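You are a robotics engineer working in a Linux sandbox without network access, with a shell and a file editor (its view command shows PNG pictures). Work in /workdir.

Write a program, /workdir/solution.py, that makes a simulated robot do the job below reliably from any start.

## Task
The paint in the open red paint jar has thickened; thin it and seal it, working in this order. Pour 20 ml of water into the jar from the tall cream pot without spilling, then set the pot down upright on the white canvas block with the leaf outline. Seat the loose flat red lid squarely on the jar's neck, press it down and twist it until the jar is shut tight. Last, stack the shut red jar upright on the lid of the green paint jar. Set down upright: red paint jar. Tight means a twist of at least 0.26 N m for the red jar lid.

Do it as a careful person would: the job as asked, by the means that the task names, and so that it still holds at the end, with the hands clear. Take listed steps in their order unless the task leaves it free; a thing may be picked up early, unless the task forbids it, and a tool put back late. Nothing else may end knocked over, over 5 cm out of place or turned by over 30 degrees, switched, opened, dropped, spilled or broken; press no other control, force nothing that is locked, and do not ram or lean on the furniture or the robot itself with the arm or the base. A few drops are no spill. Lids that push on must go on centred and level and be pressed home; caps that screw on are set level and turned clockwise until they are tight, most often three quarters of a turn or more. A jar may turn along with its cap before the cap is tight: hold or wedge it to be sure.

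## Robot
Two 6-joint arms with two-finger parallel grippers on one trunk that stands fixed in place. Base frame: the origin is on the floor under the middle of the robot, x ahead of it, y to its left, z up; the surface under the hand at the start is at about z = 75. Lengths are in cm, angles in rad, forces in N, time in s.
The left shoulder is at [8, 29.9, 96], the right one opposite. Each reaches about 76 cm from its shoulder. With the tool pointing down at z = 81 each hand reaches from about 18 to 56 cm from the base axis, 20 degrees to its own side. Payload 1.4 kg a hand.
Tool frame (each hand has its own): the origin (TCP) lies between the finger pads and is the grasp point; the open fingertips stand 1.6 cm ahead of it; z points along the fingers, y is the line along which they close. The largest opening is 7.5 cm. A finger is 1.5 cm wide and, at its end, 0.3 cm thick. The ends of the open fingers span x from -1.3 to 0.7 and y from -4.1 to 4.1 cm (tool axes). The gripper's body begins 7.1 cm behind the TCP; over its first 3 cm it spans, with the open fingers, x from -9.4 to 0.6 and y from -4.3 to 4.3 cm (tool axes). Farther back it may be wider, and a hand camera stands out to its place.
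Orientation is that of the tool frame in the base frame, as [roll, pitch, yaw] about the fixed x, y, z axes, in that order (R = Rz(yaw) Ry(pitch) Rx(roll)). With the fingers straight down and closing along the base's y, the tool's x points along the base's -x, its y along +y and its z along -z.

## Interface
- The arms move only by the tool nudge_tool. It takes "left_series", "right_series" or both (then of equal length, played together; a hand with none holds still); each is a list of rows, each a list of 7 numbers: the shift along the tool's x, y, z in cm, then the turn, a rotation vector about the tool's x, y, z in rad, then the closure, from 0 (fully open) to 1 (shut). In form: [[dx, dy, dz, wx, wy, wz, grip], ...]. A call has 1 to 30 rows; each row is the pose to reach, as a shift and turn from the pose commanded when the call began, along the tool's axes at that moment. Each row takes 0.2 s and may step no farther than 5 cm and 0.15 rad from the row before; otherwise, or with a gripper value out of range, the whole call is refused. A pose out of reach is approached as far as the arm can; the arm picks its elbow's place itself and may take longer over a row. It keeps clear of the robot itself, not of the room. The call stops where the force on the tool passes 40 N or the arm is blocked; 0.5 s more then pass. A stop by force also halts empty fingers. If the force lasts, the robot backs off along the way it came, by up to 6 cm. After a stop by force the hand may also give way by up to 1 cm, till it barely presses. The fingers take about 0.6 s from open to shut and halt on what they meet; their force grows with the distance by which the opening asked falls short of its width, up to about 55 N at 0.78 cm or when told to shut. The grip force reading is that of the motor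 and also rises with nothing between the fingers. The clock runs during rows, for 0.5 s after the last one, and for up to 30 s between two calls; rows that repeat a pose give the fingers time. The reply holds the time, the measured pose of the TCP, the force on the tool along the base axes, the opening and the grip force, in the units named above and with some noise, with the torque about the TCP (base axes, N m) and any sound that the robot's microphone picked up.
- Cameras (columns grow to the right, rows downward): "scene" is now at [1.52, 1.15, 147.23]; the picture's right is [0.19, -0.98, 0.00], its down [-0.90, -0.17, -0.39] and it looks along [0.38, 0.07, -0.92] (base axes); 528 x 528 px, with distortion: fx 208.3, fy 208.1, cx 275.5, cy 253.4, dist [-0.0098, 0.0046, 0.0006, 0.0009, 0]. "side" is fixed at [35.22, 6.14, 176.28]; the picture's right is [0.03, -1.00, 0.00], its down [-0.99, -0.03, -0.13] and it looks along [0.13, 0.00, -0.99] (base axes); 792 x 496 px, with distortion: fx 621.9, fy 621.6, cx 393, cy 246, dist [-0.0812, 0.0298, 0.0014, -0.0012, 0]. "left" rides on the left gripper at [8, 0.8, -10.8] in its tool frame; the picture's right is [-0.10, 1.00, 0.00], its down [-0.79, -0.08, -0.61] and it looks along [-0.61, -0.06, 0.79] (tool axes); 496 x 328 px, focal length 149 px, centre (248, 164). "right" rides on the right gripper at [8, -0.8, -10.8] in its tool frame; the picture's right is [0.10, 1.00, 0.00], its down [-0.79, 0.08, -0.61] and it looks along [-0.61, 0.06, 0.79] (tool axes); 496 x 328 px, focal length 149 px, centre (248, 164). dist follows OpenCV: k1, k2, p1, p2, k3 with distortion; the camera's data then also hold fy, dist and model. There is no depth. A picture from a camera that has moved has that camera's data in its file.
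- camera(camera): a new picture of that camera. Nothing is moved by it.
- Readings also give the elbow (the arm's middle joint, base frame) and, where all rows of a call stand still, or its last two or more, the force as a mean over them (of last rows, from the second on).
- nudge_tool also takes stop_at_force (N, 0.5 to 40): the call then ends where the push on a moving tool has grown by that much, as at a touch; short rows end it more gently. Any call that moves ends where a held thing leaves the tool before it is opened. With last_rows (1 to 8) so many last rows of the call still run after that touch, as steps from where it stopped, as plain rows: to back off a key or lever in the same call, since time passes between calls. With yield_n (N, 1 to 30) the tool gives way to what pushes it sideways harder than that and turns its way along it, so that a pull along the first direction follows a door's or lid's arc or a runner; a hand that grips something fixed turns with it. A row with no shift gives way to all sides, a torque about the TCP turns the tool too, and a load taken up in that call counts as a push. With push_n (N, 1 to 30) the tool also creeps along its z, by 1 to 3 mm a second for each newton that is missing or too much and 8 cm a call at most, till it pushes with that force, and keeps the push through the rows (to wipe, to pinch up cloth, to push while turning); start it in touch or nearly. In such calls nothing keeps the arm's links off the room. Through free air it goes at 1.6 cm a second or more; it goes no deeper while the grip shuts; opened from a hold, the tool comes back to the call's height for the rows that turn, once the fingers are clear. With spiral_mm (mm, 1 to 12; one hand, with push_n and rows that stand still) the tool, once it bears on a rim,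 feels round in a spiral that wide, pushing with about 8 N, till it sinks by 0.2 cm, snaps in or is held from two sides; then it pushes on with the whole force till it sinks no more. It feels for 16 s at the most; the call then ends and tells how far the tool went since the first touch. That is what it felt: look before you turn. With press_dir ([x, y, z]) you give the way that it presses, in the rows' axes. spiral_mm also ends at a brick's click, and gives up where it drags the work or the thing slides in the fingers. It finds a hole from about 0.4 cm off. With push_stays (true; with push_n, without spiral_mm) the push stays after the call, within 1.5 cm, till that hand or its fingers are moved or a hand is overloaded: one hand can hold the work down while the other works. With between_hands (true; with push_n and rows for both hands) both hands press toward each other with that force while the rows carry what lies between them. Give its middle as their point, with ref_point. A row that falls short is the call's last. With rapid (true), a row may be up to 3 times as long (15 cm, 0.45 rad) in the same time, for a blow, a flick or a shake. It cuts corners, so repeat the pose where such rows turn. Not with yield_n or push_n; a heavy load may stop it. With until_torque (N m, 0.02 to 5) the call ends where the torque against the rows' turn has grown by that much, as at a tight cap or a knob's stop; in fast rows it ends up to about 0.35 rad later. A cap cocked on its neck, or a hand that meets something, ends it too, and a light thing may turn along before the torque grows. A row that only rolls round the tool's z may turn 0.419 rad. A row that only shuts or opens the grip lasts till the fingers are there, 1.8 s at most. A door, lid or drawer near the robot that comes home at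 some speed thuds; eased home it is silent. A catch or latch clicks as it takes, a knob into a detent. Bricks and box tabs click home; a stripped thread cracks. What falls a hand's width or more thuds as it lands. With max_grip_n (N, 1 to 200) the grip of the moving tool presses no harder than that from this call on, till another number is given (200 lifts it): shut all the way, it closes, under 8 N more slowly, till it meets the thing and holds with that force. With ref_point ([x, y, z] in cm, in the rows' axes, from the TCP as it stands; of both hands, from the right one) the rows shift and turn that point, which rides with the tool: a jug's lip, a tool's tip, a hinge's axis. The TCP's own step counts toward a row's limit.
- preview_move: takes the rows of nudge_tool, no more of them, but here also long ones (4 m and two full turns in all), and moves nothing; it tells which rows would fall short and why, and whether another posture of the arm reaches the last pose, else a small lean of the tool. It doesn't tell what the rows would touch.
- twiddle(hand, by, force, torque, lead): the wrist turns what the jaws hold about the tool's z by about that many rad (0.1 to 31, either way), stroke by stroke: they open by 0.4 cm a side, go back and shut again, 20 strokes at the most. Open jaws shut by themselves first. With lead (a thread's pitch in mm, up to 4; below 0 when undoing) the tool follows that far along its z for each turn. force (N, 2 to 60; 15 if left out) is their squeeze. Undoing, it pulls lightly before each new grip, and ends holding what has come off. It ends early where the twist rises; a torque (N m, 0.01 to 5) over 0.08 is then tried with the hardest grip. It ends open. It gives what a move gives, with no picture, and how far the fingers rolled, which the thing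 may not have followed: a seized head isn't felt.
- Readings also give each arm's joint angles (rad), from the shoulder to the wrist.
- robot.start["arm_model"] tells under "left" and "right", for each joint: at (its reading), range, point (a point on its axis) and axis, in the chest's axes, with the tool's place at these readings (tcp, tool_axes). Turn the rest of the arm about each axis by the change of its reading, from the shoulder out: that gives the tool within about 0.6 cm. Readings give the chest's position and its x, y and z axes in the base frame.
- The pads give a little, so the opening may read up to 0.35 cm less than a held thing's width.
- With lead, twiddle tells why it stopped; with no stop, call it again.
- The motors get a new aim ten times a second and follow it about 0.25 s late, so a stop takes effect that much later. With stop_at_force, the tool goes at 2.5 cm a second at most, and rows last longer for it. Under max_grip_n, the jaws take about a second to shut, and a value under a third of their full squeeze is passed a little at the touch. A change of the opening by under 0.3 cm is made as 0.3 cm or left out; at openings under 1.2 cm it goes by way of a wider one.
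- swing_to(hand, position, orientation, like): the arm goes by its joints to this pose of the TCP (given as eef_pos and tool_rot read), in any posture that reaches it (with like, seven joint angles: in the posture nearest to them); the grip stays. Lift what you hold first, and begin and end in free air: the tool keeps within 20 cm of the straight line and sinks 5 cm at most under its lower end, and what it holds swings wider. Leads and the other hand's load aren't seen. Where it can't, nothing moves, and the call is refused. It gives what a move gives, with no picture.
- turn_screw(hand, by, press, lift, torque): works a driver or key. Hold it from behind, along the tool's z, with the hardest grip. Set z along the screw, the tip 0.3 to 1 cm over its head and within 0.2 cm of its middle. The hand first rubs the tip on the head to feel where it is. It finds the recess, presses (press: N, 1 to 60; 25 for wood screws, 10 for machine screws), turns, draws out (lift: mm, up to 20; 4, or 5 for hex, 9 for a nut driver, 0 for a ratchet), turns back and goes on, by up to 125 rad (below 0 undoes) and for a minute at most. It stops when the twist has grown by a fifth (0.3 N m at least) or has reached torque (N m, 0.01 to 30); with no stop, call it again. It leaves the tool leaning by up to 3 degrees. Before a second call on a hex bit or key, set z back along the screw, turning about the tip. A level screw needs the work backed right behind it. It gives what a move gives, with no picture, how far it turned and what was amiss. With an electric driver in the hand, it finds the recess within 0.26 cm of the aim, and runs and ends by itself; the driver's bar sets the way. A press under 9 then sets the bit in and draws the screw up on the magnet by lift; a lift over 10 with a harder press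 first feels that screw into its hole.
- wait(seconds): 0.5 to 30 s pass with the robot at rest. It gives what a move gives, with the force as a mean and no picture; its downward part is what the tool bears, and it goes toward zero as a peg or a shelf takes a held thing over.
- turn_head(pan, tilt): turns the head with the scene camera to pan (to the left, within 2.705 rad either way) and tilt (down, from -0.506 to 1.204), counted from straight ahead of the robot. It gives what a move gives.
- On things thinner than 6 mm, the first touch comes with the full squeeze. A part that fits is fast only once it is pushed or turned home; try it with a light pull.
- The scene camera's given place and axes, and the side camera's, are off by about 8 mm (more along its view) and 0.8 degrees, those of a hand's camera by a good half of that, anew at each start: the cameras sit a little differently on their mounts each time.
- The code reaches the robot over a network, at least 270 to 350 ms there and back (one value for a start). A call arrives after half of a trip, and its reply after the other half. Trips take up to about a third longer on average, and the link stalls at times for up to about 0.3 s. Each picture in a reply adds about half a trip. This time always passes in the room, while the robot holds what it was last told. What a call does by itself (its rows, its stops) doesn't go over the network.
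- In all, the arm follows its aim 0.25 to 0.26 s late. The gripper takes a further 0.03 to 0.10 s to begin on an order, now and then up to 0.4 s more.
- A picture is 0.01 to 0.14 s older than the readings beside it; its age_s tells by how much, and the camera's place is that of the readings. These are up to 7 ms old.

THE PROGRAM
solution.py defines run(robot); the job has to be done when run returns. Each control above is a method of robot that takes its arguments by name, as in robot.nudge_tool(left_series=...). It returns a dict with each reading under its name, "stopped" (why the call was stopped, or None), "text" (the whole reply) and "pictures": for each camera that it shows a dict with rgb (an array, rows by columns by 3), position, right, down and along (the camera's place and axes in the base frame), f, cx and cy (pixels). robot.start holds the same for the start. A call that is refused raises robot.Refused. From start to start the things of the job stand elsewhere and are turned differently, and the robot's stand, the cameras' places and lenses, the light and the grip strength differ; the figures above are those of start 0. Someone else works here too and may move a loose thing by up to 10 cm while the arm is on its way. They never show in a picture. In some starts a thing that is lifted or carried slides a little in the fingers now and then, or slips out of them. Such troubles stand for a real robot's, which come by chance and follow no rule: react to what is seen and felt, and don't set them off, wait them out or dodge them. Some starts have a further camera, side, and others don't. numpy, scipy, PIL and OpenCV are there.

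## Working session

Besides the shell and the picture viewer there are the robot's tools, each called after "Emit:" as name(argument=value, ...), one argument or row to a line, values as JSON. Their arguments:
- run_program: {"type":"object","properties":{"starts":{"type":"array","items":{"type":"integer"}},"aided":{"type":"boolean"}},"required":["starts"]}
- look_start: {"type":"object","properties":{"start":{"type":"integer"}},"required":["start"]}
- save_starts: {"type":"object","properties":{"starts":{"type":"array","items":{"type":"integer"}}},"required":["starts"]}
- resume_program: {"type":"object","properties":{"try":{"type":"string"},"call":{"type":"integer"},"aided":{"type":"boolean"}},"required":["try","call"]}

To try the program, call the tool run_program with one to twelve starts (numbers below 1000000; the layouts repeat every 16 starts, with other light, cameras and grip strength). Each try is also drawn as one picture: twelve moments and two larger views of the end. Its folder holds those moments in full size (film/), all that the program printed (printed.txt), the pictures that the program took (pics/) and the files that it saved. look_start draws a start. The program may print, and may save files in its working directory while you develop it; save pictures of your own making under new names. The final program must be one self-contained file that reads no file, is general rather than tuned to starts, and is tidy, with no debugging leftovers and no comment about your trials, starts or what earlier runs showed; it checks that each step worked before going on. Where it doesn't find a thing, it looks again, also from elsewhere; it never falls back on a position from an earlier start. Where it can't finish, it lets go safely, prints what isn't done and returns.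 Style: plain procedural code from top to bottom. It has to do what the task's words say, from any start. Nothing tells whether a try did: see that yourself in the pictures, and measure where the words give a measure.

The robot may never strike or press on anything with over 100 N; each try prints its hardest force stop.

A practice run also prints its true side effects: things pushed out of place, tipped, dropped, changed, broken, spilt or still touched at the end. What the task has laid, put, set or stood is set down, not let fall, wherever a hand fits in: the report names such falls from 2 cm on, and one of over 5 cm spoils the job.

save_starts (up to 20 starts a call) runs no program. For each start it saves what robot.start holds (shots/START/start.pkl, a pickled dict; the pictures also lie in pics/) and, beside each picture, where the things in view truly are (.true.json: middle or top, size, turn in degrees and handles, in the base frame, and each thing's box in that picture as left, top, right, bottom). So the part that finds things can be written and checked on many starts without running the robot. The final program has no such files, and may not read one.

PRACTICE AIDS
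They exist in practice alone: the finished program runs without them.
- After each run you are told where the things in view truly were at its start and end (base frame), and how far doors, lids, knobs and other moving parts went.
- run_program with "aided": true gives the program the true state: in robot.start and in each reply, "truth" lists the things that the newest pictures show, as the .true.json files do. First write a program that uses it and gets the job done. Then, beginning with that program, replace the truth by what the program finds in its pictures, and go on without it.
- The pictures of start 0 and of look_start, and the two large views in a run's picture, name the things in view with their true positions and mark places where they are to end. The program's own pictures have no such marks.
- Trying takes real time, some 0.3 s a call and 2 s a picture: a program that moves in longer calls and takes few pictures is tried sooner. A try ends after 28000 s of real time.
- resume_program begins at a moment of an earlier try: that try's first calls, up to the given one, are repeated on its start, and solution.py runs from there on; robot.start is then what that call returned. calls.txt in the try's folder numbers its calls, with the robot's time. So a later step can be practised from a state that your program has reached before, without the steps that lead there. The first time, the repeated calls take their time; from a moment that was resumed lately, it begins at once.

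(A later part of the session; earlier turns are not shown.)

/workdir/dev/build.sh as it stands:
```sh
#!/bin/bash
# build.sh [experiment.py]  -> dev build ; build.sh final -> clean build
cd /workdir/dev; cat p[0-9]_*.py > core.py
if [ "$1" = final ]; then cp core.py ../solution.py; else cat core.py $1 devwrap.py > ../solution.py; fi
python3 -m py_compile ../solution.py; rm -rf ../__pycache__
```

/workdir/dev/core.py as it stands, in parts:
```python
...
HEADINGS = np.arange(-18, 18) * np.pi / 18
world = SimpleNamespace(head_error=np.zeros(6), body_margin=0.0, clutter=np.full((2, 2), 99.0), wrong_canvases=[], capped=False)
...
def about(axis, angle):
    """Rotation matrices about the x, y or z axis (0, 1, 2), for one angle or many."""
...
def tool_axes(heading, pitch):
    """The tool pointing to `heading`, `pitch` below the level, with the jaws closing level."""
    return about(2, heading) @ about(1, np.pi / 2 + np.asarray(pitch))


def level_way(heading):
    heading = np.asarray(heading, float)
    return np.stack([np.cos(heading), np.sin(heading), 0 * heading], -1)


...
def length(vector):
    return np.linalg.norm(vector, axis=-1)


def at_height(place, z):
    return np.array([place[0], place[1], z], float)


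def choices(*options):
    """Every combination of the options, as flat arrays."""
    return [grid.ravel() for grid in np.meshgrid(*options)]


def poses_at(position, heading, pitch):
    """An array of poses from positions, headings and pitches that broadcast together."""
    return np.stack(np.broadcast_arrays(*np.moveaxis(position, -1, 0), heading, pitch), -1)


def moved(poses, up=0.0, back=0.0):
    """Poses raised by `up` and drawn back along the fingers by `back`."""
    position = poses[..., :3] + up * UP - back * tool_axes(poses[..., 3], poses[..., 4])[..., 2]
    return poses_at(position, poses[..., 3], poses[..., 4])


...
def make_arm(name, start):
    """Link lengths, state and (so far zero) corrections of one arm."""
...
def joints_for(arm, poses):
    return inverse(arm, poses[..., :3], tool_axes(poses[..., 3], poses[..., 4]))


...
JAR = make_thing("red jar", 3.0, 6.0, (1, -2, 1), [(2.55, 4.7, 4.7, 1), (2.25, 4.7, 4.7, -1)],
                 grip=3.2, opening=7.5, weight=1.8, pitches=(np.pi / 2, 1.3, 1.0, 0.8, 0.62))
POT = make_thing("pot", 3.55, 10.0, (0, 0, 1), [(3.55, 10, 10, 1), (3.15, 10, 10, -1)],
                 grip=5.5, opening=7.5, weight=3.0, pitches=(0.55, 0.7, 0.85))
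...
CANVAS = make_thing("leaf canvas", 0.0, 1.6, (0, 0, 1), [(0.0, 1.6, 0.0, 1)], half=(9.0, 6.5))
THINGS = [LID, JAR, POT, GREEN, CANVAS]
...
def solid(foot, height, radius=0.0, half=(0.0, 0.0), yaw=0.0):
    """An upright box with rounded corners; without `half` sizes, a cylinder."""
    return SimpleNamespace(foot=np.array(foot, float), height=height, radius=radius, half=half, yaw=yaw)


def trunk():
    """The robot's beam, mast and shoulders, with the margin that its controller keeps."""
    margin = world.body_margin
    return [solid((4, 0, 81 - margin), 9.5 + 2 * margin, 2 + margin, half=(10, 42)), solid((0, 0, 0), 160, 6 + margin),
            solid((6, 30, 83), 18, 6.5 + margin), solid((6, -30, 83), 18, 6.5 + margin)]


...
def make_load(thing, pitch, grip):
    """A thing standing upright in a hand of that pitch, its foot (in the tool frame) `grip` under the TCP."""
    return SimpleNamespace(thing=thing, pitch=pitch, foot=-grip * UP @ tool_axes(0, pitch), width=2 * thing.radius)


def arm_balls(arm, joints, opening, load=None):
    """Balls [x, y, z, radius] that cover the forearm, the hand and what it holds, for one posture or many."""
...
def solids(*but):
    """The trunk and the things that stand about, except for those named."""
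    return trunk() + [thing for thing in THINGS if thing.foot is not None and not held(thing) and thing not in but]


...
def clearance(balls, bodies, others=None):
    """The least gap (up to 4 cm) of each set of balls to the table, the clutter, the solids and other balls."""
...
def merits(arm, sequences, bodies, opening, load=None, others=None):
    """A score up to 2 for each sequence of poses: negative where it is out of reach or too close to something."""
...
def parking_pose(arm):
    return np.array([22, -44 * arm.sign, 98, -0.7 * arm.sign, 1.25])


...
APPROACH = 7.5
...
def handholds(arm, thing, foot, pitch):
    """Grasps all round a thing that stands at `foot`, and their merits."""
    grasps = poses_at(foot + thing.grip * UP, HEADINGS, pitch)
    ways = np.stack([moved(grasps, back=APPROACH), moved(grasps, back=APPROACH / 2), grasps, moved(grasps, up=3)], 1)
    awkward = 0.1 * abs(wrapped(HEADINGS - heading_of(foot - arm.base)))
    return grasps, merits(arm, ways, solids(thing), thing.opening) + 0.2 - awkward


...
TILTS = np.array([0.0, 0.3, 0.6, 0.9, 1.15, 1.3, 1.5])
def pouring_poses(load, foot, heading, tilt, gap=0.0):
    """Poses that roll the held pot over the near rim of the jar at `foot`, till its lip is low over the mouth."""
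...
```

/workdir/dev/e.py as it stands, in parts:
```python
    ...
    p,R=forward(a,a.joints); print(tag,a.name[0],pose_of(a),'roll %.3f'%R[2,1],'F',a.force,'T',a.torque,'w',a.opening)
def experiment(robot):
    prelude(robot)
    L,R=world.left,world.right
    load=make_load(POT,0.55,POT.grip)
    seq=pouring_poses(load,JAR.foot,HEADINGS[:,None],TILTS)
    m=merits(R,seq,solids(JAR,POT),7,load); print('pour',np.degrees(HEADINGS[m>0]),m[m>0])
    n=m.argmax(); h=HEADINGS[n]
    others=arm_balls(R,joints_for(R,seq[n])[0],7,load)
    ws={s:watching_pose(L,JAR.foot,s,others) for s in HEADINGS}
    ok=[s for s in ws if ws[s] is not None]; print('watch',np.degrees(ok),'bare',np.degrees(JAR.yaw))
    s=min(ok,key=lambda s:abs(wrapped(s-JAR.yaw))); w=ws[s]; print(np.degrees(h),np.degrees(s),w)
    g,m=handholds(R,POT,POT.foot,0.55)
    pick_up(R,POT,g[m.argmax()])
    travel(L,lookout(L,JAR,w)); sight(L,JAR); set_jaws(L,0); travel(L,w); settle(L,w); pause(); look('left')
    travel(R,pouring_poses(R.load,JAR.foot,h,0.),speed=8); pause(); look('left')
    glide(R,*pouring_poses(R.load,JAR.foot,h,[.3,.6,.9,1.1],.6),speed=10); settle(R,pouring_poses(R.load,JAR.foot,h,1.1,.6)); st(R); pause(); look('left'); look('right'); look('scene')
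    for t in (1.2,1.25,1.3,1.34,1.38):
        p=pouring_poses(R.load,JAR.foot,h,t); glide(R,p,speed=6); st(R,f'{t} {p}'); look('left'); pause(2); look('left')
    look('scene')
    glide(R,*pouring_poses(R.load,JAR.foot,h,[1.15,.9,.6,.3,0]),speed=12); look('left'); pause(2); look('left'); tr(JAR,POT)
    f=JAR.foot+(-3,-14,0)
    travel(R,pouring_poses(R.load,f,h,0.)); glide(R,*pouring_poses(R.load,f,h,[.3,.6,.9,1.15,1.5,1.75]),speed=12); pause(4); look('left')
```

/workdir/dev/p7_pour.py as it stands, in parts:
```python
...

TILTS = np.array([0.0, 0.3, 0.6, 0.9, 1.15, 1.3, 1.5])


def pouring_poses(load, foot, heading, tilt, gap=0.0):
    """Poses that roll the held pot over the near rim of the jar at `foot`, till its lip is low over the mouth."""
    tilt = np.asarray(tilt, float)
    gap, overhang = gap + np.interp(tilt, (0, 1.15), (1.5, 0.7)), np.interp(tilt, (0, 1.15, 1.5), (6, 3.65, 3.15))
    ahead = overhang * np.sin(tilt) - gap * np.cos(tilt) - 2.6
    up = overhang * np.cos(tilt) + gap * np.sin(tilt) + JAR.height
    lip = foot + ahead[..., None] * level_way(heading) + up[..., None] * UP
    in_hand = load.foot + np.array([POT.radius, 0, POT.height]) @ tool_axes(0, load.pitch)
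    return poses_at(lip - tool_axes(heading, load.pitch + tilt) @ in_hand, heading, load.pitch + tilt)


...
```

Emit:
run_program(
  starts=[103],
  aided=true,
)

```text
start 103: the program crashed; ended at 147 s after 72 calls; force stops 0; side effects: brush pot is still touched; picture: runs/030_start103/film.png
truly, at the start (base frame, cm): brush pot middle [47.6, -19.7, 80.0], turned 22.0 degrees; red paint jar middle [43.5, 7.5, 78.0], turned 51.0 degrees; leaf canvas block middle [37.4, -36.8, 75.8], turned -58.0 degrees; green paint jar middle [58.0, -10.7, 78.0], turned -45.0 degrees; red jar lid middle [37.0, -2.7, 75.7], turned 180.0 degrees; green jar lid middle [58.0, -10.7, 80.6], turned -45.0 degrees
truly, at the end (base frame, cm): brush pot middle [47.7, -19.7, 82.2], turned 22.0 degrees; red paint jar middle [43.5, 7.5, 78.0], turned 51.0 degrees; leaf canvas block middle [37.4, -36.8, 75.8], turned -58.0 degrees; green paint jar middle [58.0, -10.7, 78.0], turned -45.0 degrees; green jar lid middle [58.0, -10.7, 80.6], turned -45.0 degrees; red jar lid middle [37.0, -2.7, 75.7], turned 180.0 degrees; juice cup middle [68.6, -21.0, 79.9], turned 180.0 degrees; yellow jar lid middle [68.0, -11.9, 80.6], turned -36.0 degrees; yellow paint jar middle [68.0, -11.9, 78.0], turned -36.0 degrees; water bottle middle [78.2, -30.6, 89.4], turned 158.0 degrees; green bottle cap middle [78.2, -30.6, 103.3], turned 158.0 degrees; bottle side tripod leg middle [77.2, -48.8, 76.3], turned to -0.0 degrees (shut 0.0, open 72.0); pink rinse cup middle [86.9, -41.1, 80.0], turned 180.0 degrees
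truly, parts that move: bottle side tripod leg turns from 0 (shut) to 72 (open) degrees: -0 at the start, -0 to -0 on the way, -0 at the end; camera swivel turns from -90 (shut) to 90 (open) degrees: -0 at the start, -0 to -0 on the way, -0 at the end; camera head turns from -30 (shut) to 30 (open) degrees: -0 at the start, -0 to -0 on the way, -0 at the end
#48 calibration: 105 pairs of pictures agree within 0.48 px
#48 pour [] []
#48 watch [-180. -170.   40.   50.   60.   70.   80.   90.  100.  110.  120.  130.  140.  150.  160.  170.] bare 141.0
#48 -180.0 140.0 [28.21  8.4  78.9   4.84  0.65]
#72 cpu 14
Traceback (most recent call last):
  File "solution.py", line 992, in run
    try: _main(rec)
         ~~~~~^^^^^
  File "solution.py", line 947, in experiment
    travel(R,pouring_poses(R.load,JAR.foot,h,0.),speed=8); pause(); look('left')
    ~~~~~~^^^^^^^^^^^^^^^^^^^^^^^^^^^^^^^^^^^^^^^^^^^^^^^
  File "solution.py", line 645, in travel
    raise Trouble(f"the {arm.name} hand has no clear way to {np.round(goal[:3], 1)}")
<run_path>.Trouble: the right hand has no clear way to [51.   8.2 82.5]
```

```bash
cd /workdir/dev && cat > fake.py <<'E'
import core,pickle,json,glob,numpy as np
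from core import *
np.set_printoptions(precision=2,suppress=True,linewidth=200)
NAMES=dict(zip([t.name for t in THINGS],('red jar lid','red paint jar','brush pot','green paint jar','leaf canvas block')))
def layout(n):
    S=pickle.load(open(f'/workdir/shots/{n}/start.pkl','rb')); T={}
    for f in glob.glob(f'/workdir/shots/{n}/pics/*.true.json'):
        d=json.load(open(f)); d=d if isinstance(d,list) else d.get('things',d)
        for o in d: T[o['name']]=o
    world.left,world.right=world.arms=[make_arm(n,S) for n in('left','right')]
    for a in world.arms: a.joints=a.aim=joints_for(a,parking_pose(a))[0]
    for t in THINGS: t.foot=at_height(T[NAMES[t.name]]['centre'],75)
    CANVAS.yaw=np.radians(T['leaf canvas block']['yaw']); JAR.yaw=np.radians(T['red paint jar']['yaw']+90)
    return S,T
E
cat > t24.py <<'E'
from fake import *
layout(7); R=world.right
for pitch in (0.55,0.7,0.85):
    load=make_load(POT,pitch,POT.grip); print('pitch',pitch)
    for r in (30,35,40,44,47,50,53,56):
        f=at_height(R.base+r*level_way(.7),75)
        seq=pouring_poses(load,f,HEADINGS[:,None]+.7,TILTS)
        room=joints_for(R,seq)[1].min(-1)
        m=merits(R,seq,trunk()+[solid(f,5,1.5)],7,load)
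        print(r,' '.join('%d:%.2f%s'%(round(np.degrees(h)),x,'' if y>0 else '!') for h,x,y in zip(HEADINGS,room,m) if x>0))
E
./build.sh final; python3 t24.py
```

```text
pitch 0.55
30 -60:0.17! -50:0.39! -40:0.33! -30:0.12! 30:0.12 40:0.33 50:0.39 60:0.17
35 -70:0.07! -60:0.35! -50:0.27! -40:0.20! -30:0.15! -20:0.09! -10:0.00! 10:0.00! 20:0.09! 30:0.15 40:0.20 50:0.27 60:0.35 70:0.07
40 -70:0.20! -60:0.21! -50:0.11! -40:0.02! 40:0.02! 50:0.11 60:0.21 70:0.20
44 -80:0.01! -70:0.18 -60:0.04! 60:0.04! 70:0.18 80:0.01!
47 -80:0.05 80:0.05
50 
53 
56 
pitch 0.7
30 -70:0.11! -60:0.34! -50:0.27! -40:0.20! -30:0.14! -20:0.06! 20:0.06! 30:0.14 40:0.20 50:0.27 60:0.34 70:0.11
35 -80:0.01! -70:0.23! -60:0.23! -50:0.13! -40:0.05! 40:0.05 50:0.13 60:0.23 70:0.23 80:0.01!
40 -80:0.09 -70:0.21! -60:0.07! 60:0.07 70:0.21 80:0.09
44 -80:0.15 -70:0.04 70:0.04 80:0.15
47 -80:0.09 80:0.09
50 
53 
56 
pitch 0.85
30 -80:0.06! -70:0.25! -60:0.24! -50:0.14! -40:0.06! -30:0.00! 30:0.00! 40:0.06 50:0.14 60:0.24 70:0.25 80:0.06
35 -80:0.15! -70:0.24! -60:0.10! 60:0.10 70:0.24 80:0.15
40 -90:0.02! -80:0.21 -70:0.08! 70:0.08 80:0.21 90:0.02!
44 -90:0.05 -80:0.13 80:0.13 90:0.05
47 -90:0.00!
50 
53 
56 
```

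```bash
cd /workdir/dev && cat > t24.py <<'E'
from fake import *
def place_merits(arm,load,feet,bodies):
    f,h=[x.reshape(-1,*x.shape[2:]) for x in (np.broadcast_to(feet[:,None],(len(feet),36,3)),np.broadcast_to(HEADINGS,(len(feet),36)))]
    p=poses_at(f-tool_axes(h,load.pitch)@load.foot,h,load.pitch)
    m=np.minimum(merits(arm,np.stack([moved(p,up=2)],1),bodies,7,load),merits(arm,np.stack([p,moved(p,back=APPROACH/2),moved(p,back=APPROACH)],1),bodies,7.5))
    return m,f,h
for n in range(16):
    layout(n); R=world.right; out=[]
    for pitch,grip in ((0.4,6.7),(0.55,5.5),(0.7,5.5),(0.85,5.5),(1.0,6.5)):
        POT.grip=grip
        load=make_load(POT,pitch,POT.grip)
        a=handholds(R,POT,POT.foot,pitch)[1].max()
        u,v=choices((-4,0,4),(-1.7,0,1.7)); feet=CANVAS.foot+np.c_[u,v,0*u+1.6]@about(2,CANVAS.yaw).T
        m,f,h=place_merits(R,load,feet,solids(POT))
        out.append('%.2f: %4.1f %4.1f/%4.1f'%(pitch,a,m.reshape(9,36)[4].max(),m.max()))
    print(n,*out,sep=' | ')
layout(7); R=world.right
for pitch,grip in ((0.4,6.7),(0.55,5.5),(0.7,5.5),(.85,5.5)):
    load=make_load(POT,pitch,grip); print('pitch',pitch)
    for r in (35,40,44,47,50,53,56):
        f=at_height(R.base+r*level_way(.7),75); H=np.radians(np.arange(0,120,5)); T=np.array([0,.3,.6,.9,1.15,1.3,1.47])
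        seq=pouring_poses(load,f,H[:,None]+.7,T)
        room=joints_for(R,seq)[1]
        print(r,' '.join('%3d:%.2f'%(np.degrees(H[k]),x) for k,x in zip(room.argmax(0),room.max(0))))
E
python3 t24.py
```

```text
0 | 0.40:  1.8  1.7/ 1.7 | 0.55:  2.1  1.7/ 1.7 | 0.70:  2.2  1.7/ 1.7 | 0.85:  2.2  1.7/ 1.7 | 1.00:  2.2  1.7/ 1.7
1 | 0.40:  1.2 -9.0/-9.0 | 0.55:  1.5 -9.0/-9.0 | 0.70:  1.7 -9.0/-9.0 | 0.85:  2.0 -9.0/-9.0 | 1.00:  2.1 -9.0/-9.0
2 | 0.40:  1.7  1.7/ 1.7 | 0.55:  2.1  1.7/ 1.7 | 0.70:  2.2  1.7/ 1.7 | 0.85:  2.2  1.7/ 1.7 | 1.00:  2.2  1.7/ 1.7
3 | 0.40:  1.8  1.7/ 1.7 | 0.55:  2.1  1.7/ 1.7 | 0.70:  2.2  1.7/ 1.7 | 0.85:  2.2  1.7/ 1.7 | 1.00:  2.2  1.7/ 1.7
4 | 0.40:  1.8  1.7/ 1.7 | 0.55:  1.9  1.7/ 1.7 | 0.70:  2.1  1.7/ 1.7 | 0.85:  2.1  1.7/ 1.7 | 1.00:  2.1  1.7/ 1.7
5 | 0.40:  1.8  1.7/ 1.7 | 0.55:  2.1  1.7/ 1.7 | 0.70:  2.2  1.7/ 1.7 | 0.85:  2.2  1.7/ 1.7 | 1.00:  2.2  1.7/ 1.7
6 | 0.40:  1.8  1.7/ 1.7 | 0.55:  2.1  1.7/ 1.7 | 0.70:  2.2  1.7/ 1.7 | 0.85:  2.2  1.7/ 1.7 | 1.00:  2.2  1.7/ 1.7
7 | 0.40:  1.8  1.7/ 1.7 | 0.55:  2.1  1.7/ 1.7 | 0.70:  2.2  1.7/ 1.7 | 0.85:  2.2  1.7/ 1.7 | 1.00:  2.2  1.7/ 1.7
8 | 0.40:  1.5  1.7/ 1.7 | 0.55:  1.9  1.7/ 1.7 | 0.70:  2.2  1.7/ 1.7 | 0.85:  2.2  1.7/ 1.7 | 1.00:  2.2  1.7/ 1.7
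9 | 0.40:  1.7  1.7/ 1.7 | 0.55:  2.1  1.7/ 1.7 | 0.70:  2.2  1.7/ 1.7 | 0.85:  2.2  1.7/ 1.7 | 1.00:  2.2  1.7/ 1.7
10 | 0.40:  1.8  1.7/ 1.7 | 0.55:  2.1  1.7/ 1.7 | 0.70:  2.2  1.7/ 1.7 | 0.85:  2.2  1.7/ 1.7 | 1.00:  2.2  1.7/ 1.7
11 | 0.40:  1.8  1.7/ 1.7 | 0.55:  2.1  1.7/ 1.7 | 0.70:  2.2  1.7/ 1.7 | 0.85:  2.2  1.7/ 1.7 | 1.00:  2.2  1.7/ 1.7
12 | 0.40: -8.8 -9.0/-9.0 | 0.55:  1.5 -9.0/ 1.4 | 0.70:  2.1 -9.0/ 1.7 | 0.85:  2.1 -9.0/ 1.7 | 1.00:  2.1 -9.0/ 1.7
13 | 0.40:  1.7  1.7/ 1.7 | 0.55:  2.0  1.7/ 1.7 | 0.70:  2.2  1.7/ 1.7 | 0.85:  2.2  1.7/ 1.7 | 1.00:  2.2  1.7/ 1.7
14 | 0.40:  1.8  1.7/ 1.7 | 0.55:  2.1  1.7/ 1.7 | 0.70:  2.2  1.7/ 1.7 | 0.85:  2.2  1.7/ 1.7 | 1.00:  2.2  1.7/ 1.7
15 | 0.40:  1.8  1.7/ 1.7 | 0.55:  2.1  1.7/ 1.7 | 0.70:  2.2  1.7/ 1.7 | 0.85:  2.2  1.7/ 1.7 | 1.00:  2.2  1.7/ 1.7
pitch 0.4
35  40:0.39  50:0.69  55:0.85  29:0.93   0:0.69  85:0.66  90:0.67
40  40:0.49  45:0.75  50:1.01   0:0.95   0:0.59  90:0.56  90:0.57
44  35:0.54  40:0.82  40:1.10   0:0.89   0:0.49  90:0.48  95:0.51
47  35:0.65  35:0.89  29:1.15   0:0.83   0:0.39  95:0.40 100:0.44
50  29:0.69  29:0.95  20:1.22   0:0.76   0:0.24 100:0.29 100:0.35
53  29:0.80  25:1.03   0:1.24   0:0.66   0:-1.00 115:0.10 110:0.24
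56  25:0.85  20:1.13   0:1.17   0:0.49   0:-1.00   0:-1.00   0:-1.00
pitch 0.55
35  45:0.54  55:0.74  55:0.89   0:0.86  80:0.67  85:0.67  90:0.68
40  45:0.58  50:0.87  40:1.00   0:0.79  85:0.59  90:0.59  95:0.58
44  40:0.67  40:0.93  25:1.08   0:0.71  90:0.50  90:0.50  95:0.54
47  35:0.74  35:0.99   0:1.14   0:0.64  95:0.42  95:0.44 100:0.46
50  35:0.78  29:1.07   0:1.09   0:0.54 100:0.30 100:0.36 100:0.40
53  29:0.89  25:1.16   0:1.02   0:0.42 115:0.03 110:0.20 105:0.33
56  25:0.99  20:1.23   0:0.94   0:0.02   0:-1.00   0:-1.00 115:0.09
pitch 0.7
35  50:0.68  55:0.80  45:0.92  75:0.69  85:0.68  90:0.68  95:0.68
40  45:0.74  50:0.97  10:1.01  80:0.60  90:0.58  90:0.60  95:0.64
44  40:0.81  45:1.06   0:0.96  85:0.50  90:0.51  95:0.55  95:0.54
47  35:0.84  35:1.12   0:0.90  90:0.40  95:0.45  95:0.46 100:0.50
50  35:0.90  29:1.19   0:0.84   0:0.25 100:0.37 100:0.41 100:0.44
53  29:0.99  14:1.26   0:0.75   0:-1.00 110:0.20 105:0.33 105:0.37
56  25:1.08   0:1.25   0:0.65   0:-1.00   0:-1.00 115:0.01 115:0.15
pitch 0.85
35  50:0.72  55:0.86   0:0.88  80:0.68  90:0.67  90:0.67  95:0.70
40  50:0.86  45:1.01   0:0.81  85:0.60  90:0.61  95:0.62  95:0.62
44  45:0.91  29:1.08   0:0.74  90:0.52  95:0.54  95:0.56 100:0.57
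47  35:0.96  14:1.14   0:0.67  95:0.44  95:0.47 100:0.49 100:0.55
50  29:1.03   0:1.12   0:0.58 100:0.34 100:0.42 100:0.45 100:0.45
53  25:1.12   0:1.06   0:0.46 110:0.08 105:0.32 105:0.36 105:0.40
56  20:1.23   0:0.98   0:0.23   0:-1.00 115:-0.02 115:0.14 110:0.26
```

```bash
cd /workdir/dev && cat > t25.py <<'E'
from fake import *
layout(1); R=world.right; print(R.limits, CANVAS.yaw)
u,v=choices((-4.5,0,4.5),(-2.2,0,2.2)); feet=CANVAS.foot+np.c_[u,v,0*u+1.6]@about(2,CANVAS.yaw).T
print(feet[:,:2].T, length(feet[:,:2]-R.base[:2]))
for pitch,grip in ((0.55,5.5),(0.7,5.5),(0.85,5.5),(1.0,6.5),(1.2,7),(1.57,8)):
    load=make_load(POT,pitch,grip); res=[]
    for f in feet:
        p=poses_at(f-tool_axes(HEADINGS,pitch)@load.foot,HEADINGS,pitch)
        seq=np.stack([moved(p,up=2),p,moved(p,back=APPROACH/2),moved(p,back=APPROACH)],1)
        q,room=joints_for(R,seq); c=clearance(arm_balls(R,q,7.5),solids(POT))
        for k in range(36): res.append((min(room[k,:2].min()*10,c[k,:2].min()),f[:2],np.degrees(HEADINGS[k]).round(),room[k],c[k]))
    res.sort(key=lambda e:-e[0]); print(pitch); 
    for e in res[:3]: print('  ',*e[1:])
E
python3 t25.py
```

```text
[[-2.58 -1.54  0.03 -1.54  0.03 -2.06]
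 [ 3.02  2.06  3.05  1.54  3.11  2.06]] -2.129301687433082
[[ 19.42  17.03  14.65  21.28  18.9   16.52  23.15  20.77  18.38]
 [-40.22 -44.03 -47.85 -41.38 -45.2  -49.02 -42.55 -46.37 -50.18]] [16.87 17.85 19.84 19.06 19.94 21.73 21.25 22.04 23.68]
0.55
   [ 23.15 -42.55] -100.0 [ 0.24  0.24 -0.03 -0.24] [1.25 1.05 1.79 2.58]
   [ 23.15 -42.55] -90.0 [ 0.33  0.29  0.21 -0.08] [0.6 0.6 0.6 0.6]
   [ 18.38 -50.18] 10.0 [ 0.22  0.22 -0.02 -0.21] [0.34 0.27 0.84 1.65]
0.7
   [ 23.15 -42.55] -110.0 [ 0.2   0.2   0.01 -0.15] [1.56 1.21 2.61 4.  ]
   [ 23.15 -42.55] -100.0 [0.45 0.42 0.22 0.02] [1.17 0.84 1.72 2.54]
   [ 18.38 -50.18] 20.0 [ 0.16  0.16 -0.   -0.14] [0.86 0.67 1.7  3.23]
0.85
   [ 23.15 -42.55] -120.0 [ 0.16  0.16  0.03 -0.09] [1.37 0.89 2.79 4.  ]
   [ 23.15 -42.55] -110.0 [0.37 0.37 0.22 0.08] [1.19 0.77 2.26 3.88]
   [ 18.38 -50.18] 30.0 [ 0.11  0.11 -0.   -0.1 ] [1.13 0.74 1.96 3.88]
1.0
   [ 23.15 -42.55] -130.0 [ 0.13  0.13  0.03 -0.05] [1.35 0.93 3.08 4.  ]
   [ 18.38 -50.18] -150.0 [0.2  0.2  0.11 0.02] [1.12 0.77 1.88 3.24]
   [ 18.38 -50.18] 30.0 [0.26 0.26 0.16 0.08] [1.27 0.73 2.   3.51]
1.2
   [ 18.38 -50.18] -100.0 [0.59 0.54 0.61 0.69] [2.54 2.2  1.87 2.07]
   [ 23.15 -42.55] 20.0 [0.55 0.5  0.58 0.59] [2.7  2.06 2.12 2.35]
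   [ 23.15 -42.55] 30.0 [0.58 0.52 0.61 0.54] [2.03 1.84 1.57 1.97]
1.57
   [ 21.28 -41.38] -10.0 [0.69 0.66 0.61 0.45] [4. 4. 4. 4.]
   [ 21.28 -41.38] 0.0 [0.69 0.65 0.61 0.45] [4. 4. 4. 4.]
   [ 16.52 -49.02] -90.0 [0.69 0.76 0.61 0.46] [4. 4. 4. 4.]
```

```bash
cd /workdir/dev && python3 - <<'E'
s=open('p7_pour.py').read()
s=s.replace("1.15, 1.3, 1.5])","1.15, 1.3, 1.47])")
s=s.replace("def pouring_poses(load, foot, heading, tilt, gap=0.0):","def pouring_poses(load, foot, heading, swing, tilt, gap=0.0):")
s=s.replace("""    tilt = np.asarray(tilt, float)
""","""    tilt = np.asarray(tilt, float)
    heading = heading - swing * np.interp(tilt, (0, 0.9), (1, 0))
""")
open('p7_pour.py','w').write(s)
s=open('e13.py').read()
s=s.replace("""    seq=pouring_poses(load,JAR.foot,HEADINGS[:,None],TILTS)
    m=merits(R,seq,solids(JAR,POT),7,load); print('pour',np.degrees(HEADINGS[m>0]),m[m>0])
    n=m.argmax(); h=HEADINGS[n]
""","""    H,S=choices(HEADINGS,(-.8,-.4,0,.4,.8))
    seq=pouring_poses(load,JAR.foot,H[:,None],S[:,None],TILTS)
    m=merits(R,seq,solids(JAR,POT),7,load)-.1*abs(S); print('pour',np.degrees(H[m>0]),S[m>0],m[m>0])
    n=m.argmax(); h=H[n]; sw=S[n]
    if m[n]<0: return
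""").replace(",h,",",h,sw,").replace("0.55","0.7").replace("def experiment","REPLAY=('030_start103',48)\ndef experiment")
open('e13.py','w').write(s)
E
cat x0.py e13.py > e.py; ./build.sh e.py; sed -n '46,49p' ../runs/030_start103/calls.txt | cut -c1-100
```

```text
46 89.1 s wait
47 89.4 s camera
48 94.5 s nudge_tool
49 108.5 s nudge_tool
```

Emit:
resume_program(
  try="030_start103",
  call=48,
  aided=true,
)

```text
start 103: the program ran to its end; ended at 95 s after 0 calls; force stops 0; side effects: none; picture: runs/031_start103/film.png
truly, at the start (base frame, cm): brush pot middle [47.6, -19.7, 80.0], turned 22.0 degrees; red paint jar middle [43.5, 7.5, 78.0], turned 51.0 degrees; leaf canvas block middle [37.4, -36.8, 75.8], turned -58.0 degrees; green paint jar middle [58.0, -10.7, 78.0], turned -45.0 degrees; red jar lid middle [37.0, -2.7, 75.7], turned 180.0 degrees; green jar lid middle [58.0, -10.7, 80.6], turned -45.0 degrees
truly, at the end (base frame, cm): brush pot middle [47.6, -19.7, 80.0], turned 22.0 degrees; red paint jar middle [43.5, 7.5, 78.0], turned 51.0 degrees; leaf canvas block middle [37.4, -36.8, 75.8], turned -58.0 degrees; green paint jar middle [58.0, -10.7, 78.0], turned -45.0 degrees; sponge middle [58.0, 57.0, 76.6]
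#48 calibration: 105 pairs of pictures agree within 0.48 px
#48 pour [] [] []
#48 cpu 13
```

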